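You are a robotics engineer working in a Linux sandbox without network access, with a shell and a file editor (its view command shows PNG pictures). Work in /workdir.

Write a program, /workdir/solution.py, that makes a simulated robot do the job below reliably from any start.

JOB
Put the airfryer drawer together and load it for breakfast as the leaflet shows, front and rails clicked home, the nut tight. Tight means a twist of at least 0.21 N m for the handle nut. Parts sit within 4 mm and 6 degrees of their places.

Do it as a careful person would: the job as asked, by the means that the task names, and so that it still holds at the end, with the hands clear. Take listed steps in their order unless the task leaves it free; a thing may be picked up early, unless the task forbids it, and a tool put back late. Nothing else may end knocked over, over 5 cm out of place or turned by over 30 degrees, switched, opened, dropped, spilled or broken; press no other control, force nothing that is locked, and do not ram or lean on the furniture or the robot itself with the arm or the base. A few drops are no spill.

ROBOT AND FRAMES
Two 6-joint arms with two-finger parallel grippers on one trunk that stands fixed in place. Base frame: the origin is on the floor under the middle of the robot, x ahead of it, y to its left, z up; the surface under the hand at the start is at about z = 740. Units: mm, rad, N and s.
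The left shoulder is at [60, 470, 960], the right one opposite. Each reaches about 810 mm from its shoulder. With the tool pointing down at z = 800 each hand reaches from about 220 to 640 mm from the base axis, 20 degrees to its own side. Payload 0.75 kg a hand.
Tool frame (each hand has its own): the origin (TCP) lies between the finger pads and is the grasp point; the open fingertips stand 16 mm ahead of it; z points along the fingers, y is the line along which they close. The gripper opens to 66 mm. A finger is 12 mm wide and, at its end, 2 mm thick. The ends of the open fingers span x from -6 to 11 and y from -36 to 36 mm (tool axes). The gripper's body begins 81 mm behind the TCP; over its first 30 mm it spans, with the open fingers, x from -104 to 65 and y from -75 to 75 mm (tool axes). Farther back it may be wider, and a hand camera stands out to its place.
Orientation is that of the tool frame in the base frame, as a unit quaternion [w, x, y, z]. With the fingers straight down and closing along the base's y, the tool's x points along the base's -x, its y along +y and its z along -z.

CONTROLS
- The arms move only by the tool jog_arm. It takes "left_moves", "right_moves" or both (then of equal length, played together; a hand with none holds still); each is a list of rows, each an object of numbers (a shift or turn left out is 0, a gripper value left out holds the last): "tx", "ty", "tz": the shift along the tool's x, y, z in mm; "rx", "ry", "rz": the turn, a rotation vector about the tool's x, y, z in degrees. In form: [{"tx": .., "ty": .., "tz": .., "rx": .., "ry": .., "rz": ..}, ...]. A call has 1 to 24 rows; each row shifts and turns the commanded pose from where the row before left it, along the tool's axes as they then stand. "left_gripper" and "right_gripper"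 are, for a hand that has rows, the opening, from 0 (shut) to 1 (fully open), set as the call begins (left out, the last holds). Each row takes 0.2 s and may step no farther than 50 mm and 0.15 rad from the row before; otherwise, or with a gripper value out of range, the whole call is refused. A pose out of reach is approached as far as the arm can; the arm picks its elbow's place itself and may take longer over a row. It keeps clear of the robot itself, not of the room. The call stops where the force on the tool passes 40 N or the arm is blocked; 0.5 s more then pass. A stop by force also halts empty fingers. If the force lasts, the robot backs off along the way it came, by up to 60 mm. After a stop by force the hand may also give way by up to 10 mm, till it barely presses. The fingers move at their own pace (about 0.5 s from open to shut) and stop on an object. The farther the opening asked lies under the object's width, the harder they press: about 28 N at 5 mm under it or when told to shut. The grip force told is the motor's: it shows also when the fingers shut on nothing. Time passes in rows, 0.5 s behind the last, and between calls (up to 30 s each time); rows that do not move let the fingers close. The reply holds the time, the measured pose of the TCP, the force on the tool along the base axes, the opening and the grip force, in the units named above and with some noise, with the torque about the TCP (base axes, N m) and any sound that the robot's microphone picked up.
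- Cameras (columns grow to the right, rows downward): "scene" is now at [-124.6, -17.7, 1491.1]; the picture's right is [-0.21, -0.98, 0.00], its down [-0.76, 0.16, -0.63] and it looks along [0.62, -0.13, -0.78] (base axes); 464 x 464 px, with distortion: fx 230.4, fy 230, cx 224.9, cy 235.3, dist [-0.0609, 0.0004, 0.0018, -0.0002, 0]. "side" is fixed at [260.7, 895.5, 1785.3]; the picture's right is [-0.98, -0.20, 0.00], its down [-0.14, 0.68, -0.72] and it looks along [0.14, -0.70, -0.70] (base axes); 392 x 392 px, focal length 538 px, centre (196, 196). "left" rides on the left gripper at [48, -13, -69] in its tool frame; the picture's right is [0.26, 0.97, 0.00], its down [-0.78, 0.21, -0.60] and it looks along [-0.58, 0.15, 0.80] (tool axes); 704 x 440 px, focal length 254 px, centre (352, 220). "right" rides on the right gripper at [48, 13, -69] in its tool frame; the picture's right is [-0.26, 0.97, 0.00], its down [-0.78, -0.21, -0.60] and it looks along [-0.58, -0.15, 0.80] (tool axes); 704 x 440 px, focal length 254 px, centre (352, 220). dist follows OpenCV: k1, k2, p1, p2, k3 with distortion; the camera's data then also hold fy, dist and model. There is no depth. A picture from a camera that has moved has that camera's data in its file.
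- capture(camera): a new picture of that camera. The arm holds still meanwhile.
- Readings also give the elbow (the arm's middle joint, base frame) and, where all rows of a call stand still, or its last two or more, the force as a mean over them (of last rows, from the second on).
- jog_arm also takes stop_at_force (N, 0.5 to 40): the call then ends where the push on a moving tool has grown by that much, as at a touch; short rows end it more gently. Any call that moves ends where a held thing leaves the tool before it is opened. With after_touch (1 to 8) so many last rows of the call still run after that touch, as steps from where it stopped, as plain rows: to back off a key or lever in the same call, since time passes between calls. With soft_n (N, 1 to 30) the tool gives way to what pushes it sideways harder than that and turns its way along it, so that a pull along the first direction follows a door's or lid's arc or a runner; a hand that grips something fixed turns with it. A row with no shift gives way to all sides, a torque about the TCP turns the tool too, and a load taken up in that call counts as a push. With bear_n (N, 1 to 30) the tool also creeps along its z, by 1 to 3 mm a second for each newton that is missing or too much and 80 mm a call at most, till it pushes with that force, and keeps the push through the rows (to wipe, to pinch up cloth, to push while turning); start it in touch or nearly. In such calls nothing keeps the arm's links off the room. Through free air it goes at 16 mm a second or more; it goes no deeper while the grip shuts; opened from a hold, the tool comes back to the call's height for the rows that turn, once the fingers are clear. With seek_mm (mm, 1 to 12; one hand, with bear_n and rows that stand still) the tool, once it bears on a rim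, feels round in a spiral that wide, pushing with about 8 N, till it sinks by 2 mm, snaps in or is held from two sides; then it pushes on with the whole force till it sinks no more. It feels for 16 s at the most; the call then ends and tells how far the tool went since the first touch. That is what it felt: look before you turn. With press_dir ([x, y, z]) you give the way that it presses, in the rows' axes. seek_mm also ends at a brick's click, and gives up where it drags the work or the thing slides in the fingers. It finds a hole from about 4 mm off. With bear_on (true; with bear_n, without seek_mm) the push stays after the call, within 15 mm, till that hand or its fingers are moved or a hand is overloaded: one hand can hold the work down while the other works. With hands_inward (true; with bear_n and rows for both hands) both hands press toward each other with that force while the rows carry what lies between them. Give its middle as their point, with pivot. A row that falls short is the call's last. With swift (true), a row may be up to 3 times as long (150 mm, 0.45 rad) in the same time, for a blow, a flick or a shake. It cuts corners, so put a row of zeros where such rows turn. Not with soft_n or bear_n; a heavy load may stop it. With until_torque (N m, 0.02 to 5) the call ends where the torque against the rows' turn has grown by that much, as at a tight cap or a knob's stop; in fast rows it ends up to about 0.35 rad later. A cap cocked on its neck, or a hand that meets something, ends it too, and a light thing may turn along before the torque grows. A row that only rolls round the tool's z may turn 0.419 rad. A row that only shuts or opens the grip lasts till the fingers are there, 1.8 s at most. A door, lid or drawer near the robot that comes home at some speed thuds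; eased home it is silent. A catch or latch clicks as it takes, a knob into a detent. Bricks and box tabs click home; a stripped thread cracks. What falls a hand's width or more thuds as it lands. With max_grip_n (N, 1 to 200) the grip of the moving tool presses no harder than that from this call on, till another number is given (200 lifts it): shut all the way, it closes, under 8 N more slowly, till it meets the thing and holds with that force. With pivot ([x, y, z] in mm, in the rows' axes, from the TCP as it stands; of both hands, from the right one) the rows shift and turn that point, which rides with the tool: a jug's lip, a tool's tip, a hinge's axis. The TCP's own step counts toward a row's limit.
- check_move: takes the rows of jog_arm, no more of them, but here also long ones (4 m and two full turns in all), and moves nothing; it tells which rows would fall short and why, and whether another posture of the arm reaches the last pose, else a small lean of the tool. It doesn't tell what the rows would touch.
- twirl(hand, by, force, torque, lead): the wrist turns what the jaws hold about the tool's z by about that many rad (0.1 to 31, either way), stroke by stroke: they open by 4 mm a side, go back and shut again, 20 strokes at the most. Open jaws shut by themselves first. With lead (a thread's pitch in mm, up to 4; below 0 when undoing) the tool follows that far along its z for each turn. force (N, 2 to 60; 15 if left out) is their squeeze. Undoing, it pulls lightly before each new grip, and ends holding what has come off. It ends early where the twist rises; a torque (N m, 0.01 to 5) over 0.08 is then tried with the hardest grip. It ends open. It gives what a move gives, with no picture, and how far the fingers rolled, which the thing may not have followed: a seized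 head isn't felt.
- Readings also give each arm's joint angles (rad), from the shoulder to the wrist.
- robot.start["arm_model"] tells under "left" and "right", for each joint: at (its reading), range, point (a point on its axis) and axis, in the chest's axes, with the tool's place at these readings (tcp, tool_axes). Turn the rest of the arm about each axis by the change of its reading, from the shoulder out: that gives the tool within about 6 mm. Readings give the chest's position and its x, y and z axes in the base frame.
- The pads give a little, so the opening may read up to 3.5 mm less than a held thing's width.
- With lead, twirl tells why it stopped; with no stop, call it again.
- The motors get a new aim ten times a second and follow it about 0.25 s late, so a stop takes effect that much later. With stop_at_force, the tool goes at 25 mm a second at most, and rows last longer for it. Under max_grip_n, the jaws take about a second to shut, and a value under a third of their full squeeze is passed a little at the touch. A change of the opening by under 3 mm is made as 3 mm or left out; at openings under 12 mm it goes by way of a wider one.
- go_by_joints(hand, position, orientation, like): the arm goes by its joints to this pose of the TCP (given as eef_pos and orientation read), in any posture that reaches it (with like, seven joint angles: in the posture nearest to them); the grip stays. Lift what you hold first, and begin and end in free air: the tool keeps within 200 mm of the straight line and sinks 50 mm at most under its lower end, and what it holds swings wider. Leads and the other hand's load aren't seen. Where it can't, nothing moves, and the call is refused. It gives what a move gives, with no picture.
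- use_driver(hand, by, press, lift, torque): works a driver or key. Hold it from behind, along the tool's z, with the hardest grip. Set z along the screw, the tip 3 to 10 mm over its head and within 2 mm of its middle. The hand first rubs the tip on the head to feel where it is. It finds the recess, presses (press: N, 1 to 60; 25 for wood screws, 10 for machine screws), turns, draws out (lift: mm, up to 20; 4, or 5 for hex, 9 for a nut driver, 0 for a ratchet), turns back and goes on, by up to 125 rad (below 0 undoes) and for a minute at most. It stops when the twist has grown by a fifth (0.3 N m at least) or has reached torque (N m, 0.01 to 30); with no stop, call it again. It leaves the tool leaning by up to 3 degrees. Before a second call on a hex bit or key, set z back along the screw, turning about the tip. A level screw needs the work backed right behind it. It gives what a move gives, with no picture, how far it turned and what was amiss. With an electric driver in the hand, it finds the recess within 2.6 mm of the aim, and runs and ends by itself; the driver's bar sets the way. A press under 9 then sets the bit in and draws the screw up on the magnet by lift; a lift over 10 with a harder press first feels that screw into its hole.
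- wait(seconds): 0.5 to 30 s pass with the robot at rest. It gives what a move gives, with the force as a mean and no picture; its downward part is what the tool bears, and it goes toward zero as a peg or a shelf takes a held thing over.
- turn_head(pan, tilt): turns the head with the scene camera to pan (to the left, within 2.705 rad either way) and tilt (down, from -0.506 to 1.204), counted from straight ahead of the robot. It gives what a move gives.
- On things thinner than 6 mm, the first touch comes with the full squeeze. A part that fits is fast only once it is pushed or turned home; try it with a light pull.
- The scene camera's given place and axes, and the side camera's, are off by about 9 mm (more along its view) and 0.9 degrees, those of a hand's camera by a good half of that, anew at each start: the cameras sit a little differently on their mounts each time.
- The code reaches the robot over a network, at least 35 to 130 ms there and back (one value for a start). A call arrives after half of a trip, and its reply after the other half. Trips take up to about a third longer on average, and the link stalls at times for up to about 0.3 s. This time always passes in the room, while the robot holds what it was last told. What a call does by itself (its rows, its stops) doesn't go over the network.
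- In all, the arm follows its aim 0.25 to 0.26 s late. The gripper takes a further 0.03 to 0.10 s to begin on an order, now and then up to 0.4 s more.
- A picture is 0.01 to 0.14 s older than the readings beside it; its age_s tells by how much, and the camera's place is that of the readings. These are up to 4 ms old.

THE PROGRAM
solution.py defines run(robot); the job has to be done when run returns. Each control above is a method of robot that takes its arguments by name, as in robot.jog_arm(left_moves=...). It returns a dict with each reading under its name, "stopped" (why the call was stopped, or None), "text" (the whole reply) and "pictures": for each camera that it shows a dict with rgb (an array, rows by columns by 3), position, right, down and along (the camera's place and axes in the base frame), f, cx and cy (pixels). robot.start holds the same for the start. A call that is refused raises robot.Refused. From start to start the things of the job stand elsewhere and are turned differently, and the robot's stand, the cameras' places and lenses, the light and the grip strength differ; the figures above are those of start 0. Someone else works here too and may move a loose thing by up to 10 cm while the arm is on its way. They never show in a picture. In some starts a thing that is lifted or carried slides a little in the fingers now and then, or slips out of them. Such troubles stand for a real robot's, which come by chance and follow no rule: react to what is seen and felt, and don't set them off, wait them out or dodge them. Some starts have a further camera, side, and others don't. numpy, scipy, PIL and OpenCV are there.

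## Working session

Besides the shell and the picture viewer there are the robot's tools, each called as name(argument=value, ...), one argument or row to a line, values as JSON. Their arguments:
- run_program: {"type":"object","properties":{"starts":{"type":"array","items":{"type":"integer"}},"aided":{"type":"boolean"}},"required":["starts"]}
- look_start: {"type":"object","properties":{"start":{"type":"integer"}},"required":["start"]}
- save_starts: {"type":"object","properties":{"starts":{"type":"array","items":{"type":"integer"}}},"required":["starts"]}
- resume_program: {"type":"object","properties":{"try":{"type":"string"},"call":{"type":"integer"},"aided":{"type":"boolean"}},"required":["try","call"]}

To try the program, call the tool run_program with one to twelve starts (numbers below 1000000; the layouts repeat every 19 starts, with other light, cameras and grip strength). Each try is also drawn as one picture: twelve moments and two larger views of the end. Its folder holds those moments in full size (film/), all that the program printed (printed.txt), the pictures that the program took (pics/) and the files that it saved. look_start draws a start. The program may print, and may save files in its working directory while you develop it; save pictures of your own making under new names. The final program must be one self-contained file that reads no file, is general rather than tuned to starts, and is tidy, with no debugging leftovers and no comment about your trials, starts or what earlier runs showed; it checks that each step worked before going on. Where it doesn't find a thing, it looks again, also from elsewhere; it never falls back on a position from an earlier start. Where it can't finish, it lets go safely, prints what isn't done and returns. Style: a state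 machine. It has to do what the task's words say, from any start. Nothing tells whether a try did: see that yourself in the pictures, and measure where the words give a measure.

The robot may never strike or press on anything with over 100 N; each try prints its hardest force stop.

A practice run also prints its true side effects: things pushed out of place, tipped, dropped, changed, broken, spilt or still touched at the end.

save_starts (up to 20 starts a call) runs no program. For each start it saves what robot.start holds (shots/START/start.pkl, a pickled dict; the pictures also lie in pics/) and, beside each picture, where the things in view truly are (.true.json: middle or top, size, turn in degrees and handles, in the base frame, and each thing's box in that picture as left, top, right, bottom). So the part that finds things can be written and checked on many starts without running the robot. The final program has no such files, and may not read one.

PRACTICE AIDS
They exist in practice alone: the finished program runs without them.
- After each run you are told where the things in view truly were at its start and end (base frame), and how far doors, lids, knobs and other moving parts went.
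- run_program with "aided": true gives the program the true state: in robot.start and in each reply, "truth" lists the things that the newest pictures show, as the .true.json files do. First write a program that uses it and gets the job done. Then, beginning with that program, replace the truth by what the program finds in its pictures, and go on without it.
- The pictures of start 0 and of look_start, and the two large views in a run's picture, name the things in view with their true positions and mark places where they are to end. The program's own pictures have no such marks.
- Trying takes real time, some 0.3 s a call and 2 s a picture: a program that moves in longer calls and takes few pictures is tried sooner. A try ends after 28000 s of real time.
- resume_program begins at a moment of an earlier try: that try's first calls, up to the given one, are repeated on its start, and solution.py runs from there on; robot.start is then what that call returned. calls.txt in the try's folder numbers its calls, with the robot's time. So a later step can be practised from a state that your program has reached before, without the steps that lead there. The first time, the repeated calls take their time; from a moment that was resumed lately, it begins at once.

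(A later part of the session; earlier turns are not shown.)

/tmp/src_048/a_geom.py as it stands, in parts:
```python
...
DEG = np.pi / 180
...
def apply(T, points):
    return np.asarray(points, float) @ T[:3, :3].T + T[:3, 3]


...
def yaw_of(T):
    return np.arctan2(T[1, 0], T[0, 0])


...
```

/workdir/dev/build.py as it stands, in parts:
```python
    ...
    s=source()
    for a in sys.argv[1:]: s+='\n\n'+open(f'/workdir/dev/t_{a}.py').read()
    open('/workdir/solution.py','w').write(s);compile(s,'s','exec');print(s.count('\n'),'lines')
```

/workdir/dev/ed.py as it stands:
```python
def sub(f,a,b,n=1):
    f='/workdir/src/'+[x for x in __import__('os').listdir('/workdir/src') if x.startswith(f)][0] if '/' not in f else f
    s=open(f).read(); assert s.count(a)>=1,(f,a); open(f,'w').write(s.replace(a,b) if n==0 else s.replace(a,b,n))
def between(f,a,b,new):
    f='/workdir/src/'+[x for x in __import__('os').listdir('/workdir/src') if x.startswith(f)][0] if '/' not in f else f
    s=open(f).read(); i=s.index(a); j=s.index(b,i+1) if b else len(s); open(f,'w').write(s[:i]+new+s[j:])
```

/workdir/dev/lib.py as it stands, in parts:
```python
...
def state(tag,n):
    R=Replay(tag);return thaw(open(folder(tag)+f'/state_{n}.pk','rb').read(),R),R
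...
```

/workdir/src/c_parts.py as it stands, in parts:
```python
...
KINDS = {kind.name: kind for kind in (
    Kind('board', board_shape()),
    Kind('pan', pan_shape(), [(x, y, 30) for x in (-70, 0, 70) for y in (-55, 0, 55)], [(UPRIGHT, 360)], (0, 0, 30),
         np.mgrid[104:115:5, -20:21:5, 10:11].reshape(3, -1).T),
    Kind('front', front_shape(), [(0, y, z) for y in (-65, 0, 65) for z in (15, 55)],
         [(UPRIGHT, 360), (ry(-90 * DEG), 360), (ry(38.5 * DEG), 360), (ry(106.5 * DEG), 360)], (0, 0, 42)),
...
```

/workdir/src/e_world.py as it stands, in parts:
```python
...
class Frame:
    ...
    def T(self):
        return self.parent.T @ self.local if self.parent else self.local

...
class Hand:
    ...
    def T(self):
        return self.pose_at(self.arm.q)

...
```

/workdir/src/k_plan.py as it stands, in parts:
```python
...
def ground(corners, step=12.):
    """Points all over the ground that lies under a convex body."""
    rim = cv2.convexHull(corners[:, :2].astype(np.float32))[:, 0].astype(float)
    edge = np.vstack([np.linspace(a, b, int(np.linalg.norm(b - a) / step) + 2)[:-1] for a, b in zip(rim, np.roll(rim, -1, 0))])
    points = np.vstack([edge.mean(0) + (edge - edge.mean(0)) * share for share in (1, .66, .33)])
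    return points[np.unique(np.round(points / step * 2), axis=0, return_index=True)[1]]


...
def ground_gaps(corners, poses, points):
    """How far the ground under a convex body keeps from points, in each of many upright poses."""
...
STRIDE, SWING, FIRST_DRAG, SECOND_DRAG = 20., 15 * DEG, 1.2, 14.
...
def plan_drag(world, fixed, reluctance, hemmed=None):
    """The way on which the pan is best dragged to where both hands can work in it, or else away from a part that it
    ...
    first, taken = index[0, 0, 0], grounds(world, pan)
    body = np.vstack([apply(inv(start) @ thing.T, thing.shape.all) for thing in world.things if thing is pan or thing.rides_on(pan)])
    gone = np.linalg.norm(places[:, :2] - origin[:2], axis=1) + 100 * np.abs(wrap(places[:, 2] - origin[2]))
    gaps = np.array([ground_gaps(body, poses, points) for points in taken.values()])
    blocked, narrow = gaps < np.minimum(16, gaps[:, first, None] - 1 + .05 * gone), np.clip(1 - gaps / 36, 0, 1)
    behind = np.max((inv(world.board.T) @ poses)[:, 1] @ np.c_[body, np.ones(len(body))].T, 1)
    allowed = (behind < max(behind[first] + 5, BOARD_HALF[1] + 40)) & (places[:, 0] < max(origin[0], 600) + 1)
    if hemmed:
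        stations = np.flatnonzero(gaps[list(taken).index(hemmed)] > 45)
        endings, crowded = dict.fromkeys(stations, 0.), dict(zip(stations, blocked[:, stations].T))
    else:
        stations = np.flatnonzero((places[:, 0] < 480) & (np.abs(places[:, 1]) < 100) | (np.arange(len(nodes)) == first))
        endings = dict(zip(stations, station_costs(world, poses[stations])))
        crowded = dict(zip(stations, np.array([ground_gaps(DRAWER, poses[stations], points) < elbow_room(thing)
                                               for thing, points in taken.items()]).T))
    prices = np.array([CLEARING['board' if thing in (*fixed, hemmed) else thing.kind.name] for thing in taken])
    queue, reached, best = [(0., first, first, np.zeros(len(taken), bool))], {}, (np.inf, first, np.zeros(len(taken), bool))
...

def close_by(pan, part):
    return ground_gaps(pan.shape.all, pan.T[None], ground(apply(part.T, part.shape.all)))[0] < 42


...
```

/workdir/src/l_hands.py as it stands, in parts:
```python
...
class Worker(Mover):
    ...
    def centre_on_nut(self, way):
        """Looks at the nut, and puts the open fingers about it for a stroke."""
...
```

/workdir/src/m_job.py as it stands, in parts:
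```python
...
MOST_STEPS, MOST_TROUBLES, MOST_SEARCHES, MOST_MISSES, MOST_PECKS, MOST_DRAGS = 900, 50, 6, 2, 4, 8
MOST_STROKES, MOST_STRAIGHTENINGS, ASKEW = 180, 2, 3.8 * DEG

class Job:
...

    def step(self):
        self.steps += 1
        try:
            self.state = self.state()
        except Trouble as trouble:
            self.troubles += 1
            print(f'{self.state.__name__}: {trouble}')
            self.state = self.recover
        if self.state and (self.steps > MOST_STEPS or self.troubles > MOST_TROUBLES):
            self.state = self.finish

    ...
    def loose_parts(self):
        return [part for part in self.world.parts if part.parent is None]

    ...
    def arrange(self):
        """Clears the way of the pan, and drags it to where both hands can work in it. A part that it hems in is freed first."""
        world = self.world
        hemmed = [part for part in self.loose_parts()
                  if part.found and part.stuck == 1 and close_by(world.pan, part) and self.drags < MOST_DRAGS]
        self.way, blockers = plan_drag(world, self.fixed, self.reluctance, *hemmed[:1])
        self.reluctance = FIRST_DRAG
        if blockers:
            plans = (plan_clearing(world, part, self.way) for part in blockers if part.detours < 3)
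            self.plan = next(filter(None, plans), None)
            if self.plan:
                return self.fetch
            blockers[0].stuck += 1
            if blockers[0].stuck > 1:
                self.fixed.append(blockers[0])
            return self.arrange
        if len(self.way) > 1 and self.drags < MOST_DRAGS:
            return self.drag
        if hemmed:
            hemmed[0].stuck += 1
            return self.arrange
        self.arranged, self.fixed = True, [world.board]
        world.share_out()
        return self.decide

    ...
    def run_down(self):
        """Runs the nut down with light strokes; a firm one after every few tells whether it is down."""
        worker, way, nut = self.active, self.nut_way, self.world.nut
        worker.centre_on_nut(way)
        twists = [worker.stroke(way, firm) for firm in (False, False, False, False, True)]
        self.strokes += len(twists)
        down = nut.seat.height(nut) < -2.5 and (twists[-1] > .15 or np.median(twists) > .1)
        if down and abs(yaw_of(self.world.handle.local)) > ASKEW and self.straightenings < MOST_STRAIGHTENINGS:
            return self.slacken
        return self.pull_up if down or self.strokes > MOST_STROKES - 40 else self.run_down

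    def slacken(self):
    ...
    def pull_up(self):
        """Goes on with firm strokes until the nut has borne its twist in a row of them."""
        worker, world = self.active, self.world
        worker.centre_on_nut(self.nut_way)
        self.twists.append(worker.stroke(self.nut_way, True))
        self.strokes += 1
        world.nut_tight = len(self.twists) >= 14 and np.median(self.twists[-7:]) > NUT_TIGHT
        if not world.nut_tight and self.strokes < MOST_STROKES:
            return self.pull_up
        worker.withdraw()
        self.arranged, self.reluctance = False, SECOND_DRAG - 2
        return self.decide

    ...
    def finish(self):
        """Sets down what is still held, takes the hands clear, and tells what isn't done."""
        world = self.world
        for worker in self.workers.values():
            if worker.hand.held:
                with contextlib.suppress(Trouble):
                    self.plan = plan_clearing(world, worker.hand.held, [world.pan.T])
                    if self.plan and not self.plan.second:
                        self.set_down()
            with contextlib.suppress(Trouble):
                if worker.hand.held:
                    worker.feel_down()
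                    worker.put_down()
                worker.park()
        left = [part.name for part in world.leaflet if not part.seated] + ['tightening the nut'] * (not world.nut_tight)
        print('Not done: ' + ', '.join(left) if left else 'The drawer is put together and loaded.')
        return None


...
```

```bash
cd /workdir/dev; export OMP_NUM_THREADS=1 OPENBLAS_NUM_THREADS=1 PYTHONPATH=.:$PYTHONPATH; cat > e1.py <<'E'
from ed import *
sub('m_','''        hemmed = [part for part in self.loose_parts()
                  if part.found and part.stuck == 1 and close_by(world.pan, part) and self.drags < MOST_DRAGS]
        self.way, blockers = plan_drag(world, self.fixed, self.reluctance, *hemmed[:1])
        self.reluctance = FIRST_DRAG
''','''        stuck = [part for part in self.loose_parts() if part.found and part.stuck == 1]
        hemmed = [part for part in stuck if hems_in(world.pan.T, part) and self.drags < MOST_DRAGS]
        self.way, blockers = plan_drag(world, self.fixed, self.reluctance, *hemmed[:1])
        self.reluctance = FIRST_DRAG
        blockers += [part for part in stuck if not hemmed and hems_in(self.way[-1], part)]
''')
sub('k_','''def close_by(pan, part):
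    return ground_gaps(pan.shape.all, pan.T[None], ground(apply(part.T, part.shape.all)))[0] < 42''','''def hems_in(T, part):
    """Whether the pan at T leaves the fingers little room beside a part."""
    return ground_gaps(KINDS['pan'].shape.all, T[None], ground(apply(part.T, part.shape.all)))[0] < 42''')
sub('k_','gaps[list(taken).index(hemmed)] > 45','gaps[list(taken).index(hemmed)] > 55')
sub('m_','''    def step(self):
        self.steps += 1
        try:
            self.state = self.state()
        except Trouble as trouble:''','''    def step(self):
        """Whatever goes wrong in a step, the hands get clear and the job is taken up anew."""
        self.steps += 1
        try:
            self.state = self.state()
        except Exception as trouble:''')
sub('m_','contextlib.suppress(Trouble)','contextlib.suppress(Exception)',0)
E
python3 e1.py; sed -i "s|    for a in sys.argv\[1:\]: s+=|    if sys.argv[1:]: s=s.replace('except Exception as trouble','except Trouble as trouble')\n    for a in sys.argv[1:]: s+=|" build.py; cat build.py; grep -n "close_by" ../src/*.py; cat ends.py; python3 ends.py 050
```

```text
"""python3 dev/build.py [test]  -> solution.py (with dev/t_<test>.py appended)"""
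import sys,glob
def source(): return '\n\n'.join(open(f).read() for f in sorted(glob.glob('/workdir/src/*.py')))
if __name__=='__main__':
    s=source()
    if sys.argv[1:]: s=s.replace('except Exception as trouble','except Trouble as trouble')
    for a in sys.argv[1:]: s+='\n\n'+open(f'/workdir/dev/t_{a}.py').read()
    open('/workdir/solution.py','w').write(s);compile(s,'s','exec');print(s.count('\n'),'lines')
"""ends.py run : true end offsets by part, and the program's own"""
from lib import *
np.set_printoptions(precision=1)
def offsets(truth):
    pan=[t for t in truth if t['name']=='fryer pan'][0];items=[]
    P=pose(np.array(pan['centre'])-[0,0,41],rz(pan['yaw']*DEG))@pose((-11.5,0,0))
    for t in truth:
        if t['name'] in PLACES:
            c=apply(inv(P),t['centre']);p=min(PLACES[t['name']],key=lambda p:np.linalg.norm(c-p[:3]))
            items.append((t['name'].split()[-1],p,c,0 if p[3] is None else wrap(t['yaw']-pan['yaw'],p[3] or 360)))
    fixed=[i for i in items if i[0] in('front','rail','nut') and np.linalg.norm(i[2]-i[1][:3])<5]
    A=np.array([i[1][:2] for i in fixed]+[(11.5,0)],float);B=np.array([i[2][:2] for i in fixed]+[(11.5,0)])
    a,b=A-A.mean(0),B-B.mean(0);th=np.sum(a[:,0]*b[:,1]-a[:,1]*b[:,0])/max(np.sum(a*a),1);Rz=rz(-th)[:2,:2]
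    return [(n,np.r_[Rz@(c[:2]-B.mean(0))+A.mean(0)-p[:2],c[2]-p[2]],y-th/DEG) for n,p,c,y in items]
if __name__=='__main__':
  for d in sorted(glob.glob(f'/workdir/runs/{sys.argv[1]}*/log.pk')):
    tag=d.split('/')[-2];L=load(tag);tr=L[-1][3].get('truth')
    if not tr or L[-1][0]<900: continue
    O=offsets(tr);w=thaw(open(folder(tag)+'/state_end.pk','rb').read(),Replay.__new__(Replay).__class__(tag)).world
    g=lambda n:[o for o in O if o[0]==n]
    own=lambda p:(inv(p.seat.goal)@p.T)[:2,3]
    print(tag[-3:],'plate',*[f'{o[1][:2]}y{o[2]:.0f}' for o in g('plate')],'own',own(w.plate),'moulds',np.mean([o[1][:2] for o in g('mould')],0),f"max {max(np.linalg.norm(o[1]) for o in g('mould')):.1f}",'own',np.mean([own(m) for m in w.moulds],0),
      'handle',*[f'{np.linalg.norm(o[1]):.1f}y{o[2]:.1f}' for o in g('handle')],f'own {yaw_of(w.handle.local)/DEG:.1f}','spit y',np.array([o[1][1] for o in g('spit')]),'own',np.array([own(s)[1] for s in w.spits]).mean().round(1))
401 plate [2.9 1.1]y-0 own [1.5 0.9] moulds [2.7 0.7] max 3.2 own [1.5 1.2] handle 1.5y-3.3 own -2.8 spit y [-0.2  0.4 -0.1 -0.5] own 0.2
402 plate [ 0.9 -0.1]y0 own [-0.2 -0. ] moulds [ 1.  -0.3] max 1.5 own [-0.1 -0. ] handle 1.3y-3.6 own -3.4 spit y [ 0.9 -1.1  0.   1.6] own 0.1
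403 plate [ 1.  -0.6]y0 own [ 0.7 -0.6] moulds [ 1.4 -0.5] max 2.3 own [ 1.4 -0.5] handle 2.2y-3.8 own -3.4 spit y [ 0.   0.2  0.  -0.2] own -0.0
405 plate [0.3 1. ]y-0 own [0.4 0.7] moulds [0.1 0.7] max 1.3 own [0.7 0.8] handle 1.8y-3.2 own -3.5 spit y [ 0.4  1.4 -0.3 -0.1] own 0.3
406 plate [ 1.3 -1.6]y-0 own [ 1.6 -1.9] moulds [ 1.8 -1.6] max 2.7 own [ 1.6 -2. ] handle 1.4y-3.1 own -3.7 spit y [-0.9  0.3  0.5  0.8] own -0.1
407 plate [2.  0.8]y0 own [1.8 0.6] moulds [1.5 0.7] max 2.1 own [1.8 0.4] handle 1.2y-2.6 own -3.3 spit y [-0.6 -0.8  0.4 -2.3] own -1.2
408 plate [-0.4  0.3]y-1 own [-0.9  0.1] moulds [-0.9 -0.1] max 1.7 own [-1.   0.4] handle 2.9y-4.8 own -4.4 spit y [ 0.8 -1.5  0.1 -0.2] own 0.5
409 plate [0.4 0.5]y-0 own [0.9 0.5] moulds [0.6 0.4] max 1.3 own [1.2 0.5] handle 1.0y0.7 own 0.9 spit y [ 0.4 -0.2 -1.4  0.5] own -0.1
410 plate [-0.9  0.6]y1 own [-1.2  0.6] moulds [-1.5  1. ] max 2.2 own [-1.   0.7] handle 1.5y-3.4 own -3.0 spit y [ 1.3 -0.  -1.4 -1. ] own -0.9
415 plate [ 1.1 -0.9]y0 own [ 1.4 -1. ] moulds [ 1.3 -1.3] max 2.2 own [ 1.8 -1.3] handle 0.9y-0.9 own -0.8 spit y [0.2 0.5 1.1 0. ] own 0.5
```

```bash
cd /workdir/runs; for d in 048* 049* 050* 051*; do echo -n "${d#*start}: "; grep -E "firm|== slacken" $d/trace.txt | awk '/slacken/{printf "S "; next}{printf "%s ", $NF}' | awk '{n=NF; s=""; for(i=1;i<=n;i++) if (i%3==0 || $i=="S" || i==n) s=s" "$i; print s}'; done
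```

```text
312:  -0.5 -0.5 0.6 -1.2 -2.1 -2.3 -2.3 -2.3 -2.2 -2.3
315:  -0.2 0.5 0.3 -1.3 -2.7 -2.9 -2.9 -2.8 -2.8 -2.9
320:  -0.4 0.7 1.1 -0.6 -2.5 -2.9 -2.6 -2.7 -2.9 -2.7
323:  0.2 -0.4 0.1 -1.5 -2.7 -2.5 -2.8 -2.8 -2.8 -2.7
327:  -0.7 0.1 -0.8 -1.2 -2.8 -3.6 -3.5 -3.5 -3.5 -3.7 -3.6
330:  -0.8 -0.4 -0.8 -1.2 -2.0 -2.5 -2.4 -2.4 -2.3 -2.4
313:  0.5 0.6 0.4 -1.4 -2.3 -2.5 -2.5 -2.2 -2.4 -2.3
314:  0.4 0.6 0.2 -0.7 -2.1 -2.8 -2.4 -2.4 -2.4 -2.4 -2.4
316:  -0.6 -0.2 0.9 -0.6 -2.4 -3.0 -3.1 -3.3 -3.3 -3.2
317:  -0.6 -0.7 -0.7 -1.3 -2.2 -2.7 -2.6 -2.7 -2.8 -2.8 -2.8
318:  0.4 1.1 0.5 -1.6 -3.1 -3.1 -3.2 -3.2 -3.1 -3.2
319:  1.0 -0.0 -0.5 -1.5 -2.3 -2.1 -1.9 -2.0 -1.9 -1.9
321:  -0.3 -0.1 -0.4 -1.2 -1.8 -1.9 -1.9 -2.0 -1.9 -1.9
322:  -0.5 -0.2 0.0 -0.4 -3.8 S S 0.5 0.6 0.5 0.4 0.5 0.4
324:  0.1 -0.9 -0.7 -0.5 -3.9 S 0.9 0.8 0.7 0.8 0.7
325:  -0.4 -0.7 0.7 -1.2 -1.6 -1.6 -1.8 -1.9 -2.0 -1.8
326:  -0.7 0.6 -0.2 -1.4 -3.3 S 1.1 1.4 1.6 1.3 1.6 1.5
328:  -0.7 -0.5 -0.4 -1.4 -1.8 -1.9 -1.9 -2.0 -2.0 -2.0
400: 401:  -0.3 -0.1 0.3 -1.0 -2.4 -2.7 -2.8 -2.9 -2.9 -2.9
402:  -0.2 -0.8 -0.3 -1.2 -2.9 -3.4 -3.4 -3.2 -3.3 -3.4 -3.3
403:  -0.7 -0.4 -0.7 -1.6 -2.7 -2.8 -3.6 -3.6 -3.5 -3.5
404: 405:  -0.6 0.8 0.3 -1.3 -2.8 -3.1 -3.1 -3.2 -3.2 -3.3
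406:  -0.2 -0.7 -0.6 -1.4 -2.6 -3.6 -3.4 -3.5 -3.5 -3.5 -3.6
407:  0.4 -0.1 -0.0 -1.2 -2.9 -3.0 -2.9 -2.9 -2.9 -2.8
408:  0.0 -0.5 -0.6 -1.8 -2.7 -3.0 -3.3 -3.8 -4.0 -4.5 -4.4 -4.4
409:  -0.7 -0.7 -0.8 -0.9 -3.3 S 1.3 0.8 0.8 0.9 0.9 0.9
410:  0.0 0.6 0.8 -0.2 -2.1 -2.8 -2.8 -2.9 -3.2 -3.1
415:  -0.3 -0.3 1.2 0.5 -0.2 -0.7 -0.6 -0.5 -0.5 -0.6
404:  -0.3 -0.5 0.1 -1.5 -2.6 -2.9 -2.7 -2.8 -2.8 -2.8 -2.8
```

```bash
cd /workdir/dev; cat > e1.py <<'E'
from ed import *
sub('m_','MOST_STROKES, MOST_STRAIGHTENINGS, ASKEW = 180, 2, 3.8 * DEG','MOST_STROKES, MOST_STRAIGHTENINGS = 180, 2')
sub('m_','''        if down and abs(yaw_of(self.world.handle.local)) > ASKEW and self.straightenings < MOST_STRAIGHTENINGS:
            return self.slacken
        return self.pull_up if down or self.strokes > MOST_STROKES - 40 else self.run_down
''','''        if down and self.handle_askew(3.8 * DEG):
            return self.slacken
        return self.pull_up if down or self.strokes > MOST_STROKES - 40 else self.run_down

    def handle_askew(self, limit):
        return abs(yaw_of(self.world.handle.local)) > limit and self.straightenings < MOST_STRAIGHTENINGS
''')
sub('m_','''        worker.centre_on_nut(self.nut_way)
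        self.twists.append(''','''        worker.centre_on_nut(self.nut_way)
        if self.handle_askew(4.3 * DEG):
            return self.slacken
        self.twists.append(''')
E
python3 e1.py; python3 build.py log; grep -n ASKEW ../src/*.py
```

```text
3115 lines
```

run_program(
  starts=[400,411,412,413,414,416,417,418,419,420,421,422],
  aided=true,
)

```text
start 400: the program ran to its end; ended at 1856 s after 1074 calls; force stops 0; side effects: none; picture: runs/052_start400/film.png
truly, at the start (base frame, mm): fryer pan middle [545.0, -61.0, 789.0], turned -90.0 degrees; drawer handle middle [415.0, -230.0, 757.0], turned -90.0 degrees; crisper plate middle [559.0, 236.0, 773.0], turned 88.0 degrees; teal egg mould middle [330.0, 223.0, 768.0], turned 18.0 degrees; orange egg mould middle [330.0, 355.0, 768.0], turned 148.0 degrees; orange egg mould middle [406.0, 274.0, 768.0], turned -96.0 degrees; teal egg mould middle [504.0, 490.0, 760.0], turned 124.0 degrees; sausage spit middle [486.0, -355.0, 763.0], turned -90.0 degrees; sausage spit middle [486.0, -395.0, 763.0], turned -90.0 degrees; sausage spit middle [486.0, -435.0, 763.0], turned -90.0 degrees; sausage spit middle [486.0, -475.0, 763.0], turned -90.0 degrees; drawer front middle [550.0, -254.0, 790.0], turned -90.0 degrees; handle nut middle [371.0, -212.0, 755.0], turned -100.0 degrees; notched rail middle [415.0, -50.0, 761.0], turned -90.0 degrees; notched rail middle [363.0, -50.0, 761.0], turned -90.0 degrees; white kitchen board middle [490.0, -70.0, 755.0], turned -90.0 degrees
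truly, at the end (base frame, mm): fryer pan middle [445.0, -41.0, 789.0], turned -68.0 degrees; drawer handle middle [502.0, -187.0, 812.0], turned -71.0 degrees; crisper plate middle [441.0, -32.0, 777.0], turned 112.0 degrees; teal egg mould middle [458.0, 23.0, 772.0], turned -33.0 degrees; orange egg mould middle [491.0, -60.0, 772.0], turned 25.0 degrees; orange egg mould middle [391.0, -4.0, 772.0], turned -121.0 degrees; teal egg mould middle [424.0, -87.0, 772.0], turned 128.0 degrees; sausage spit middle [430.0, -14.0, 832.0], turned -68.0 degrees; sausage spit middle [414.0, 24.0, 832.0], turned -68.0 degrees; sausage spit middle [444.0, -50.0, 832.0], turned -68.0 degrees; sausage spit middle [459.0, -87.0, 832.0], turned -68.0 degrees; drawer front middle [486.0, -143.0, 800.0], turned -68.0 degrees; handle nut middle [490.0, -154.0, 829.0], turned -67.0 degrees; notched rail middle [514.0, -1.0, 827.0], turned -68.0 degrees; notched rail middle [368.0, -60.0, 827.0], turned -68.0 degrees
[778] check: the rail does not sit in its place
[1073] The drawer is put together and loaded.
JUDGE 14/14 seen, worst 2.1 
calls 1074 clock 1856 real 1950 cpu 202 troubles 1

start 411: the program ran to its end; ended at 1788 s after 1053 calls; force stops 0; side effects: none; picture: runs/052_start411/film.png
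truly, at the start (base frame, mm): fryer pan middle [541.0, 19.0, 789.0], turned -177.0 degrees; drawer handle middle [370.0, -171.0, 757.0], turned -91.0 degrees; crisper plate middle [554.0, 221.0, 769.0], turned -9.0 degrees; teal egg mould middle [328.0, 142.0, 768.0], turned 63.0 degrees; orange egg mould middle [301.0, 223.0, 768.0], turned -25.0 degrees; orange egg mould middle [495.0, 402.0, 768.0], turned 163.0 degrees; teal egg mould middle [356.0, 320.0, 768.0], turned 120.0 degrees; sausage spit middle [440.0, -297.0, 763.0], turned -91.0 degrees; sausage spit middle [439.0, -337.0, 763.0], turned -91.0 degrees; sausage spit middle [439.0, -377.0, 763.0], turned -91.0 degrees; sausage spit middle [438.0, -417.0, 763.0], turned -91.0 degrees; drawer front middle [504.0, -197.0, 790.0], turned -91.0 degrees; handle nut middle [313.0, -171.0, 755.0], turned -91.0 degrees; notched rail middle [371.0, 9.0, 761.0], turned -91.0 degrees; notched rail middle [319.0, 9.0, 761.0], turned -91.0 degrees; white kitchen board middle [446.0, -12.0, 755.0], turned -91.0 degrees
truly, at the end (base frame, mm): fryer pan middle [379.0, -10.0, 789.0], turned -162.0 degrees; drawer handle middle [231.0, -59.0, 812.0], turned -163.0 degrees; crisper plate middle [392.0, -8.0, 777.0], turned 18.0 degrees; teal egg mould middle [446.0, -28.0, 772.0], turned 127.0 degrees; orange egg mould middle [361.0, -56.0, 772.0], turned 56.0 degrees; orange egg mould middle [423.0, 40.0, 772.0], turned 59.0 degrees; teal egg mould middle [338.0, 12.0, 772.0], turned 110.0 degrees; sausage spit middle [370.0, -7.0, 832.0], turned -162.0 degrees; sausage spit middle [447.0, 16.0, 832.0], turned -162.0 degrees; sausage spit middle [331.0, -20.0, 832.0], turned -162.0 degrees; sausage spit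 middle [408.0, 5.0, 832.0], turned -162.0 degrees; drawer front middle [275.0, -44.0, 800.0], turned -162.0 degrees; handle nut middle [264.0, -48.0, 829.0], turned 179.0 degrees; notched rail middle [366.0, 68.0, 827.0], turned 18.0 degrees; notched rail middle [415.0, -82.0, 827.0], turned -162.0 degrees
[156] insert: the front does not come into line with its seat
[1052] The drawer is put together and loaded.
JUDGE 14/14 seen, worst 3.1 mould[-2  2  0]y0t0
calls 1053 clock 1788 real 1923 cpu 215 troubles 1

start 412: the program ran to its end; ended at 2079 s after 1185 calls; force stops 0; side effects: none; picture: runs/052_start412/film.png
truly, at the start (base frame, mm): fryer pan middle [600.0, -136.0, 789.0], turned 168.0 degrees; drawer handle middle [415.0, -280.0, 757.0], turned -90.0 degrees; crisper plate middle [630.0, 116.0, 769.0], turned -106.0 degrees; teal egg mould middle [336.0, 220.0, 768.0], turned 70.0 degrees; orange egg mould middle [408.0, 70.0, 768.0], turned 82.0 degrees; orange egg mould middle [407.0, 349.0, 764.0], turned -180.0 degrees; teal egg mould middle [483.0, 289.0, 768.0], turned -96.0 degrees; sausage spit middle [486.0, -404.0, 763.0], turned -90.0 degrees; sausage spit middle [486.0, -444.0, 763.0], turned -90.0 degrees; sausage spit middle [486.0, -484.0, 763.0], turned -90.0 degrees; sausage spit middle [486.0, -524.0, 763.0], turned -90.0 degrees; drawer front middle [550.0, -304.0, 790.0], turned -90.0 degrees; handle nut middle [366.0, -261.0, 755.0], turned 171.0 degrees; notched rail middle [415.0, -100.0, 761.0], turned -90.0 degrees; notched rail middle [363.0, -100.0, 761.0], turned -90.0 degrees; white kitchen board middle [490.0, -120.0, 755.0], turned -90.0 degrees
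truly, at the end (base frame, mm): fryer pan middle [419.0, -35.0, 789.0], turned -78.0 degrees; drawer handle middle [450.0, -188.0, 812.0], turned -81.0 degrees; crisper plate middle [418.0, -25.0, 777.0], turned 102.0 degrees; teal egg mould middle [445.0, 27.0, 772.0], turned 5.0 degrees; orange egg mould middle [374.0, 12.0, 772.0], turned -11.0 degrees; orange egg mould middle [463.0, -62.0, 772.0], turned 39.0 degrees; teal egg mould middle [392.0, -76.0, 772.0], turned -84.0 degrees; sausage spit middle [416.0, -43.0, 832.0], turned -78.0 degrees; sausage spit middle [400.0, 35.0, 832.0], turned -78.0 degrees; sausage spit middle [409.0, -4.0, 832.0], turned -78.0 degrees; sausage spit middle [424.0, -83.0, 832.0], turned -78.0 degrees; drawer front middle [441.0, -142.0, 800.0], turned -78.0 degrees; handle nut middle [443.0, -154.0, 829.0], turned -160.0 degrees; notched rail middle [493.0, -8.0, 827.0], turned -78.0 degrees; notched rail middle [340.0, -40.0, 827.0], turned -78.0 degrees
[1184] The drawer is put together and loaded.
JUDGE 14/14 seen, worst 2.7 
calls 1185 clock 2079 real 2109 cpu 219 troubles 0

start 413: the program ran to its end; ended at 2137 s after 1278 calls; force stops 2, the hardest at 40 N; side effects: none; picture: runs/052_start413/film.png
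truly, at the start (base frame, mm): fryer pan middle [629.0, -145.0, 789.0], turned -89.0 degrees; drawer handle middle [326.0, -423.0, 757.0], turned -52.0 degrees; crisper plate middle [551.0, 189.0, 773.0], turned 61.0 degrees; teal egg mould middle [338.0, 88.0, 768.0], turned 131.0 degrees; orange egg mould middle [335.0, 186.0, 768.0], turned -38.0 degrees; orange egg mould middle [532.0, 384.0, 760.0], turned 96.0 degrees; teal egg mould middle [405.0, 285.0, 768.0], turned -90.0 degrees; sausage spit middle [486.0, -405.0, 763.0], turned -90.0 degrees; sausage spit middle [486.0, -445.0, 763.0], turned -90.0 degrees; sausage spit middle [486.0, -485.0, 763.0], turned -90.0 degrees; sausage spit middle [486.0, -525.0, 763.0], turned -90.0 degrees; drawer front middle [550.0, -304.0, 790.0], turned -90.0 degrees; handle nut middle [358.0, -280.0, 755.0], turned -90.0 degrees; notched rail middle [415.0, -100.0, 761.0], turned -90.0 degrees; notched rail middle [363.0, -100.0, 761.0], turned -90.0 degrees; white kitchen board middle [490.0, -120.0, 755.0], turned -90.0 degrees
truly, at the end (base frame, mm): fryer pan middle [417.0, -44.0, 789.0], turned -52.0 degrees; drawer handle middle [512.0, -168.0, 812.0], turned -55.0 degrees; crisper plate middle [411.0, -36.0, 777.0], turned 127.0 degrees; teal egg mould middle [412.0, 22.0, 772.0], turned 169.0 degrees; orange egg mould middle [356.0, -22.0, 772.0], turned -46.0 degrees; orange egg mould middle [467.0, -50.0, 772.0], turned -15.0 degrees; teal egg mould middle [410.0, -94.0, 772.0], turned -37.0 degrees; sausage spit middle [394.0, -21.0, 832.0], turned -53.0 degrees; sausage spit middle [370.0, 11.0, 832.0], turned -53.0 degrees; sausage spit middle [419.0, -52.0, 832.0], turned -52.0 degrees; sausage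 spit middle [443.0, -84.0, 832.0], turned -52.0 degrees; drawer front middle [484.0, -130.0, 800.0], turned -53.0 degrees; handle nut middle [491.0, -140.0, 829.0], turned 150.0 degrees; notched rail middle [348.0, -82.0, 827.0], turned -53.0 degrees; notched rail middle [472.0, 13.0, 827.0], turned -53.0 degrees
[253] release: the right hand was stopped: stopped in row 3 (right hand): the force on the tool 
[922] push_home: the rail did not click home
[949] push_home: the rail did not click home
[1224] fit_in: the right hand was stopped on its way: stopped in row 7 (right hand): the held thi
[1225] recover: the spit has left the fingers
[1277] The drawer is put together and loaded.
JUDGE 14/14 seen, worst 2.2 
calls 1278 clock 2137 real 2228 cpu 242 troubles 5

start 414: the program ran to its end; ended at 2024 s after 1255 calls; force stops 0; side effects: none; picture: runs/052_start414/film.png
truly, at the start (base frame, mm): fryer pan middle [572.0, -29.0, 789.0], turned 77.0 degrees; drawer handle middle [305.0, -165.0, 749.0], turned 97.0 degrees; crisper plate middle [590.0, 237.0, 773.0], turned -151.0 degrees; teal egg mould middle [341.0, 111.0, 768.0], turned -32.0 degrees; orange egg mould middle [357.0, 200.0, 768.0], turned 21.0 degrees; orange egg mould middle [397.0, 288.0, 768.0], turned -88.0 degrees; teal egg mould middle [444.0, 409.0, 768.0], turned 59.0 degrees; sausage spit middle [495.0, -319.0, 763.0], turned -88.0 degrees; sausage spit middle [497.0, -359.0, 763.0], turned -88.0 degrees; sausage spit middle [498.0, -399.0, 763.0], turned -88.0 degrees; sausage spit middle [499.0, -439.0, 763.0], turned -88.0 degrees; drawer front middle [557.0, -217.0, 790.0], turned -88.0 degrees; handle nut middle [369.0, -216.0, 755.0], turned -102.0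 degrees; notched rail middle [416.0, -17.0, 761.0], turned -88.0 degrees; notched rail middle [364.0, -18.0, 761.0], turned -88.0 degrees; white kitchen board middle [491.0, -34.0, 755.0], turned -88.0 degrees
truly, at the end (base frame, mm): fryer pan middle [410.0, -2.0, 789.0], turned 162.0 degrees; drawer handle middle [261.0, 46.0, 812.0], turned 162.0 degrees; crisper plate middle [419.0, -5.0, 777.0], turned 162.0 degrees; teal egg mould middle [388.0, 43.0, 772.0], turned 23.0 degrees; orange egg mould middle [473.0, 15.0, 772.0], turned -55.0 degrees; orange egg mould middle [365.0, -26.0, 772.0], turned -27.0 degrees; teal egg mould middle [451.0, -54.0, 772.0], turned 128.0 degrees; sausage spit middle [403.0, 5.0, 832.0], turned 162.0 degrees; sausage spit middle [441.0, -7.0, 832.0], turned 162.0 degrees; sausage spit middle [366.0, 18.0, 832.0], turned 162.0 degrees; sausage spit middle [480.0, -19.0, 832.0], turned 162.0 degrees; drawer front middle [306.0, 32.0, 800.0], turned 162.0 degrees; handle nut middle [294.0, 36.0, 829.0], turned 74.0 degrees; notched rail middle [445.0, 69.0, 827.0], turned 162.0 degrees; notched rail middle [396.0, -80.0, 827.0], turned 162.0 degrees
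[1110] fit_in: the right hand was stopped on its way: stopped in row 5 (right hand): the held thi
[1111] recover: the spit has left the fingers
[1254] The drawer is put together and loaded.
JUDGE 14/14 seen, worst 2.1 
calls 1255 clock 2024 real 2156 cpu 230 troubles 2

start 416: the program ran to its end; ended at 1906 s after 1201 calls; force stops 0; side effects: none; picture: runs/052_start416/film.png
truly, at the start (base frame, mm): fryer pan middle [596.0, -104.0, 789.0], turned 0.0 degrees; drawer handle middle [309.0, -408.0, 754.0], turned 77.0 degrees; crisper plate middle [625.0, 154.0, 769.0], turned -97.0 degrees; teal egg mould middle [431.0, 60.0, 768.0], turned 56.0 degrees; orange egg mould middle [343.0, 130.0, 768.0], turned -17.0 degrees; orange egg mould middle [405.0, 205.0, 768.0], turned -90.0 degrees; teal egg mould middle [449.0, 297.0, 768.0], turned 129.0 degrees; sausage spit middle [486.0, -405.0, 763.0], turned -90.0 degrees; sausage spit middle [486.0, -445.0, 763.0], turned -90.0 degrees; sausage spit middle [486.0, -485.0, 763.0], turned -90.0 degrees; sausage spit middle [486.0, -525.0, 763.0], turned -90.0 degrees; drawer front middle [550.0, -304.0, 790.0], turned -90.0 degrees; handle nut middle [358.0, -280.0, 755.0], turned -90.0 degrees; notched rail middle [415.0, -100.0, 761.0], turned -90.0 degrees; notched rail middle [363.0, -100.0, 761.0], turned -90.0 degrees; white kitchen board middle [490.0, -120.0, 755.0], turned -90.0 degrees
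truly, at the end (base frame, mm): fryer pan middle [419.0, -29.0, 789.0], turned -87.0 degrees; drawer handle middle [426.0, -185.0, 812.0], turned -90.0 degrees; crisper plate middle [419.0, -19.0, 777.0], turned -87.0 degrees; teal egg mould middle [453.0, 29.0, 772.0], turned 27.0 degrees; orange egg mould middle [381.0, 25.0, 772.0], turned 31.0 degrees; orange egg mould middle [457.0, -62.0, 772.0], turned 167.0 degrees; teal egg mould middle [385.0, -65.0, 772.0], turned 147.0 degrees; sausage spit middle [416.0, -37.0, 832.0], turned -87.0 degrees; sausage spit middle [415.0, 2.0, 832.0], turned -87.0 degrees; sausage spit middle [412.0, 43.0, 832.0], turned -87.0 degrees; sausage spit middle [419.0, -77.0, 832.0], turned -87.0 degrees; drawer front middle [425.0, -138.0, 800.0], turned -87.0 degrees; handle nut middle [426.0, -150.0, 829.0], turned -68.0 degrees; notched rail middle [497.0, -13.0, 827.0], turned -87.0 degrees; notched rail middle [340.0, -21.0, 827.0], turned -87.0 degrees
[41] fetch: the teal mould is no longer before the fingers
[728] check: the plate does not sit in its place
[1200] The drawer is put together and loaded.
JUDGE 14/14 seen, worst 2.2 
calls 1201 clock 1906 real 2074 cpu 229 troubles 2

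start 417: the program ran to its end; ended at 1829 s after 1075 calls; force stops 0; side effects: none; picture: runs/052_start417/film.png
truly, at the start (base frame, mm): fryer pan middle [530.0, 47.0, 789.0], turned -175.0 degrees; drawer handle middle [379.0, -145.0, 757.0], turned 75.0 degrees; crisper plate middle [532.0, 285.0, 773.0], turned 74.0 degrees; teal egg mould middle [322.0, 217.0, 768.0], turned -106.0 degrees; orange egg mould middle [278.0, 443.0, 768.0], turned -2.0 degrees; orange egg mould middle [429.0, 483.0, 765.0], turned -144.0 degrees; teal egg mould middle [349.0, 426.0, 768.0], turned -89.0 degrees; sausage spit middle [440.0, -263.0, 763.0], turned -89.0 degrees; sausage spit middle [441.0, -303.0, 763.0], turned -89.0 degrees; sausage spit middle [441.0, -343.0, 763.0], turned -89.0 degrees; sausage spit middle [442.0, -383.0, 763.0], turned -89.0 degrees; drawer front middle [503.0, -161.0, 790.0], turned -89.0 degrees; handle nut middle [310.0, -140.0, 755.0], turned -89.0 degrees; notched rail middle [365.0, 41.0, 761.0], turned -89.0 degrees; notched rail middle [313.0, 40.0, 761.0], turned -89.0 degrees; white kitchen board middle [440.0, 22.0, 755.0], turned -89.0 degrees
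truly, at the end (base frame, mm): fryer pan middle [384.0, 10.0, 789.0], turned -175.0 degrees; drawer handle middle [229.0, -4.0, 812.0], turned -177.0 degrees; crisper plate middle [398.0, 9.0, 777.0], turned 5.0 degrees; teal egg mould middle [446.0, -23.0, 772.0], turned -170.0 degrees; orange egg mould middle [439.0, 49.0, 772.0], turned -129.0 degrees; orange egg mould middle [356.0, -31.0, 772.0], turned -122.0 degrees; teal egg mould middle [350.0, 41.0, 772.0], turned -131.0 degrees; sausage spit middle [376.0, 13.0, 832.0], turned -175.0 degrees; sausage spit middle [416.0, 16.0, 832.0], turned -175.0 degrees; sausage spit middle [456.0, 21.0, 832.0], turned -175.0 degrees; sausage spit middle [336.0, 10.0, 832.0], turned -175.0 degrees; drawer front middle [275.0, 0.0, 800.0], turned -175.0 degrees; handle nut middle [263.0, -2.0, 829.0], turned 174.0 degrees; notched rail middle [403.0, -67.0, 827.0], turned -175.0 degrees; notched rail middle [388.0, 89.0, 827.0], turned 5.0 degrees
[1074] The drawer is put together and loaded.
JUDGE 14/14 seen, worst 3.3 plate[-2  2  0]y0t0 mould[-2  2  0]y0t0 mould[-2  2  0]y0t0 mould[-2  2  0]y0t0
calls 1075 clock 1829 real 1982 cpu 217 troubles 0

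start 418: the program ran to its end; ended at 1965 s after 1166 calls; force stops 0; side effects: none; picture: runs/052_start418/film.png
truly, at the start (base frame, mm): fryer pan middle [495.0, -111.0, 789.0], turned -90.0 degrees; drawer handle middle [365.0, -280.0, 757.0], turned -90.0 degrees; crisper plate middle [535.0, 117.0, 773.0], turned -19.0 degrees; teal egg mould middle [280.0, 211.0, 768.0], turned -127.0 degrees; orange egg mould middle [352.0, 76.0, 768.0], turned -170.0 degrees; orange egg mould middle [360.0, 167.0, 768.0], turned 88.0 degrees; teal egg mould middle [411.0, 311.0, 768.0], turned 70.0 degrees; sausage spit middle [436.0, -404.0, 763.0], turned -90.0 degrees; sausage spit middle [436.0, -444.0, 763.0], turned -90.0 degrees; sausage spit middle [436.0, -484.0, 763.0], turned -90.0 degrees; sausage spit middle [436.0, -524.0, 763.0], turned -90.0 degrees; drawer front middle [500.0, -304.0, 790.0], turned -90.0 degrees; handle nut middle [308.0, -280.0, 755.0], turned -90.0 degrees; notched rail middle [365.0, -100.0, 761.0], turned -90.0 degrees; notched rail middle [322.0, -116.0, 753.0], turned 82.0 degrees; white kitchen board middle [440.0, -120.0, 755.0], turned -90.0 degrees
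truly, at the end (base frame, mm): fryer pan middle [365.0, -67.0, 789.0], turned -150.0 degrees; drawer handle middle [230.0, -145.0, 812.0], turned -153.0 degrees; crisper plate middle [376.0, -61.0, 777.0], turned 30.0 degrees; teal egg mould middle [433.0, -69.0, 772.0], turned 23.0 degrees; orange egg mould middle [355.0, -114.0, 772.0], turned -1.0 degrees; orange egg mould middle [397.0, -7.0, 772.0], turned 78.0 degrees; teal egg mould middle [319.0, -52.0, 772.0], turned 53.0 degrees; sausage spit middle [424.0, -27.0, 832.0], turned -150.0 degrees; sausage spit middle [356.0, -66.0, 832.0], turned -150.0 degrees; sausage spit middle [321.0, -88.0, 832.0], turned -150.0 degrees; sausage spit middle [390.0, -46.0, 832.0], turned -150.0 degrees; drawer front middle [271.0, -122.0, 800.0], turned -150.0 degrees; handle nut middle [260.0, -128.0, 829.0], turned 169.0 degrees; notched rail middle [415.0, -129.0, 827.0], turned -150.0 degrees; notched rail middle [336.0, 6.0, 827.0], turned 30.0 degrees; orange t-shirt middle [634.0, 554.0, 775.0], its own corners (two of the hem, then the upper outer ends) [[693.0, 579.0, 741.0], [643.0, 532.0, 741.0], [528.0, 565.0, 741.0], [609.0, 593.0, 741.0]], the middle of its top edge [618.0, 575.0, 817.0], 17% lying open
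[1165] The drawer is put together and loaded.
JUDGE 14/14 seen, worst 1.5 
calls 1166 clock 1965 real 2057 cpu 221 troubles 0

start 419: the program ran to its end; ended at 2012 s after 1298 calls; force stops 0; side effects: none; picture: runs/052_start419/film.png
truly, at the start (base frame, mm): fryer pan middle [545.0, -61.0, 789.0], turned -90.0 degrees; drawer handle middle [415.0, -230.0, 757.0], turned -90.0 degrees; crisper plate middle [559.0, 236.0, 773.0], turned 88.0 degrees; teal egg mould middle [330.0, 223.0, 768.0], turned 18.0 degrees; orange egg mould middle [330.0, 355.0, 768.0], turned 148.0 degrees; orange egg mould middle [406.0, 274.0, 768.0], turned -96.0 degrees; teal egg mould middle [504.0, 490.0, 760.0], turned 124.0 degrees; sausage spit middle [486.0, -355.0, 763.0], turned -90.0 degrees; sausage spit middle [486.0, -395.0, 763.0], turned -90.0 degrees; sausage spit middle [486.0, -435.0, 763.0], turned -90.0 degrees; sausage spit middle [486.0, -475.0, 763.0], turned -90.0 degrees; drawer front middle [550.0, -254.0, 790.0], turned -90.0 degrees; handle nut middle [371.0, -212.0, 755.0], turned -100.0 degrees; notched rail middle [415.0, -50.0, 761.0], turned -90.0 degrees; notched rail middle [363.0, -50.0, 761.0], turned -90.0 degrees; white kitchen board middle [490.0, -70.0, 755.0], turned -90.0 degrees
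truly, at the end (base frame, mm): fryer pan middle [420.0, 2.0, 789.0], turned -74.0 degrees; drawer handle middle [462.0, -149.0, 812.0], turned -77.0 degrees; crisper plate middle [418.0, 12.0, 777.0], turned 106.0 degrees; teal egg mould middle [441.0, 65.0, 772.0], turned -40.0 degrees; orange egg mould middle [465.0, -22.0, 772.0], turned 42.0 degrees; orange egg mould middle [372.0, 46.0, 772.0], turned -110.0 degrees; teal egg mould middle [396.0, -41.0, 772.0], turned 144.0 degrees; sausage spit middle [397.0, 70.0, 832.0], turned -74.0 degrees; sausage spit middle [419.0, -7.0, 832.0], turned -74.0 degrees; sausage spit middle [430.0, -46.0, 832.0], turned -74.0 degrees; sausage spit middle [408.0, 31.0, 832.0], turned -74.0 degrees; drawer front middle [450.0, -104.0, 800.0], turned -74.0 degrees; handle nut middle [453.0, -115.0, 829.0], turned -133.0 degrees; notched rail middle [342.0, -9.0, 827.0], turned -74.0 degrees; notched rail middle [493.0, 34.0, 827.0], turned -74.0 degrees
[262] push_home: the front did not click home
[1297] The drawer is put together and loaded.
JUDGE 14/14 seen, worst 2.4 
calls 1298 clock 2012 real 2223 cpu 264 troubles 1

start 420: the program ran to its end; ended at 1775 s after 1125 calls; force stops 0; side effects: none; picture: runs/052_start420/film.png
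truly, at the start (base frame, mm): fryer pan middle [588.0, -123.0, 789.0], turned 131.0 degrees; drawer handle middle [417.0, -290.0, 757.0], turned -88.0 degrees; crisper plate middle [599.0, 176.0, 769.0], turned 176.0 degrees; teal egg mould middle [322.0, 49.0, 768.0], turned -21.0 degrees; orange egg mould middle [321.0, 221.0, 768.0], turned -70.0 degrees; orange egg mould middle [475.0, 300.0, 768.0], turned -176.0 degrees; teal egg mould middle [478.0, 380.0, 760.0], turned 146.0 degrees; sausage spit middle [491.0, -413.0, 763.0], turned -88.0 degrees; sausage spit middle [493.0, -453.0, 763.0], turned -88.0 degrees; sausage spit middle [494.0, -492.0, 763.0], turned -88.0 degrees; sausage spit middle [495.0, -532.0, 763.0], turned -88.0 degrees; drawer front middle [552.0, -310.0, 790.0], turned -88.0 degrees; handle nut middle [343.0, -303.0, 755.0], turned 43.0 degrees; notched rail middle [411.0, -110.0, 761.0], turned -88.0 degrees; notched rail middle [359.0, -112.0, 761.0], turned -88.0 degrees; white kitchen board middle [486.0, -128.0, 755.0], turned -88.0 degrees
truly, at the end (base frame, mm): fryer pan middle [429.0, -46.0, 789.0], turned -68.0 degrees; drawer handle middle [487.0, -191.0, 812.0], turned -71.0 degrees; crisper plate middle [425.0, -36.0, 777.0], turned 112.0 degrees; teal egg mould middle [442.0, 19.0, 772.0], turned 4.0 degrees; orange egg mould middle [475.0, -64.0, 772.0], turned 179.0 degrees; orange egg mould middle [375.0, -7.0, 772.0], turned 113.0 degrees; teal egg mould middle [409.0, -91.0, 772.0], turned 168.0 degrees; sausage spit middle [413.0, -18.0, 832.0], turned -68.0 degrees; sausage spit middle [398.0, 19.0, 832.0], turned -68.0 degrees; sausage spit middle [444.0, -92.0, 832.0], turned -68.0 degrees; sausage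 spit middle [428.0, -55.0, 832.0], turned -68.0 degrees; drawer front middle [470.0, -148.0, 800.0], turned -68.0 degrees; handle nut middle [475.0, -159.0, 829.0], turned 85.0 degrees; notched rail middle [498.0, -6.0, 827.0], turned 112.0 degrees; notched rail middle [352.0, -64.0, 827.0], turned -68.0 degrees
[1124] The drawer is put together and loaded.
JUDGE 14/14 seen, worst 1.3 
calls 1125 clock 1775 real 1973 cpu 225 troubles 0

start 421: the program ran to its end; ended at 1886 s after 1212 calls; force stops 0; side effects: none; picture: runs/052_start421/film.png
truly, at the start (base frame, mm): fryer pan middle [623.0, -132.0, 789.0], turned 96.0 degrees; drawer handle middle [315.0, -375.0, 755.0], turned 106.0 degrees; crisper plate middle [589.0, 145.0, 773.0], turned 146.0 degrees; teal egg mould middle [360.0, 281.0, 768.0], turned 158.0 degrees; orange egg mould middle [327.0, 155.0, 768.0], turned 35.0 degrees; orange egg mould middle [409.0, 185.0, 768.0], turned 164.0 degrees; teal egg mould middle [482.0, 335.0, 768.0], turned -140.0 degrees; sausage spit middle [486.0, -398.0, 763.0], turned -90.0 degrees; sausage spit middle [486.0, -438.0, 763.0], turned -90.0 degrees; sausage spit middle [486.0, -478.0, 763.0], turned -90.0 degrees; sausage spit middle [486.0, -518.0, 763.0], turned -90.0 degrees; drawer front middle [550.0, -297.0, 790.0], turned -90.0 degrees; handle nut middle [358.0, -273.0, 755.0], turned -90.0 degrees; notched rail middle [414.0, -93.0, 761.0], turned -90.0 degrees; notched rail middle [355.0, -78.0, 753.0], turned -100.0 degrees; white kitchen board middle [489.0, -113.0, 755.0], turned -90.0 degrees
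truly, at the end (base frame, mm): fryer pan middle [433.0, -41.0, 789.0], turned -73.0 degrees; drawer handle middle [478.0, -191.0, 812.0], turned -76.0 degrees; crisper plate middle [431.0, -30.0, 777.0], turned 107.0 degrees; teal egg mould middle [452.0, 23.0, 772.0], turned 80.0 degrees; orange egg mould middle [478.0, -63.0, 772.0], turned -68.0 degrees; orange egg mould middle [383.0, 2.0, 772.0], turned 107.0 degrees; teal egg mould middle [409.0, -84.0, 772.0], turned -124.0 degrees; sausage spit middle [432.0, -50.0, 832.0], turned -73.0 degrees; sausage spit middle [409.0, 27.0, 832.0], turned -73.0 degrees; sausage spit middle [421.0, -12.0, 832.0], turned -73.0 degrees; sausage spit middle [443.0, -89.0, 832.0], turned -73.0 degrees; drawer front middle [465.0, -146.0, 800.0], turned -73.0 degrees; handle nut middle [468.0, -157.0, 829.0], turned -50.0 degrees; notched rail middle [505.0, -7.0, 827.0], turned -73.0 degrees; notched rail middle [355.0, -53.0, 827.0], turned -73.0 degrees
[985] push_home: the rail did not click home
[1211] The drawer is put together and loaded.
JUDGE 14/14 seen, worst 1.5 
calls 1212 clock 1886 real 2091 cpu 243 troubles 1

start 422: the program ran to its end; ended at 1867 s after 1097 calls; force stops 0; side effects: none; picture: runs/052_start422/film.png
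truly, at the start (base frame, mm): fryer pan middle [495.0, -111.0, 789.0], turned -90.0 degrees; drawer handle middle [365.0, -280.0, 757.0], turned -90.0 degrees; crisper plate middle [545.0, 127.0, 773.0], turned -69.0 degrees; teal egg mould middle [277.0, 242.0, 768.0], turned 124.0 degrees; orange egg mould middle [298.0, 123.0, 768.0], turned -108.0 degrees; orange egg mould middle [355.0, 205.0, 768.0], turned -90.0 degrees; teal egg mould middle [472.0, 381.0, 760.0], turned -95.0 degrees; sausage spit middle [436.0, -405.0, 763.0], turned -90.0 degrees; sausage spit middle [436.0, -445.0, 763.0], turned -90.0 degrees; sausage spit middle [436.0, -485.0, 763.0], turned -90.0 degrees; sausage spit middle [436.0, -525.0, 763.0], turned -90.0 degrees; drawer front middle [500.0, -304.0, 790.0], turned -90.0 degrees; handle nut middle [308.0, -280.0, 755.0], turned -90.0 degrees; notched rail middle [365.0, -100.0, 761.0], turned -90.0 degrees; notched rail middle [313.0, -100.0, 761.0], turned -90.0 degrees; white kitchen board middle [440.0, -120.0, 755.0], turned -90.0 degrees
truly, at the end (base frame, mm): fryer pan middle [386.0, -66.0, 789.0], turned -66.0 degrees; drawer handle middle [448.0, -209.0, 812.0], turned -69.0 degrees; crisper plate middle [383.0, -56.0, 777.0], turned -66.0 degrees; teal egg mould middle [398.0, 0.0, 772.0], turned 78.0 degrees; orange egg mould middle [332.0, -29.0, 772.0], turned -127.0 degrees; orange egg mould middle [434.0, -83.0, 772.0], turned -178.0 degrees; teal egg mould middle [368.0, -112.0, 772.0], turned -70.0 degrees; sausage spit middle [385.0, -75.0, 832.0], turned -66.0 degrees; sausage spit middle [402.0, -112.0, 832.0], turned -67.0 degrees; sausage spit middle [369.0, -38.0, 832.0], turned -66.0 degrees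; sausage spit middle [354.0, -2.0, 832.0], turned -67.0 degrees; drawer front middle [430.0, -166.0, 800.0], turned -66.0 degrees; handle nut middle [435.0, -177.0, 829.0], turned -63.0 degrees; notched rail middle [309.0, -87.0, 827.0], turned -66.0 degrees; notched rail middle [453.0, -23.0, 827.0], turned -66.0 degrees; orange t-shirt middle [634.0, 554.0, 775.0], its own corners (two of the hem, then the upper outer ends) [[694.0, 578.0, 741.0], [643.0, 531.0, 741.0], [528.0, 565.0, 741.0], [610.0, 593.0, 741.0]], the middle of its top edge [618.0, 575.0, 817.0], 17% lying open
[882] check: the rail does not sit in its place
[1096] The drawer is put together and loaded.
JUDGE 14/14 seen, worst 2.2 
calls 1097 clock 1867 real 2190 cpu 299 troubles 1
```

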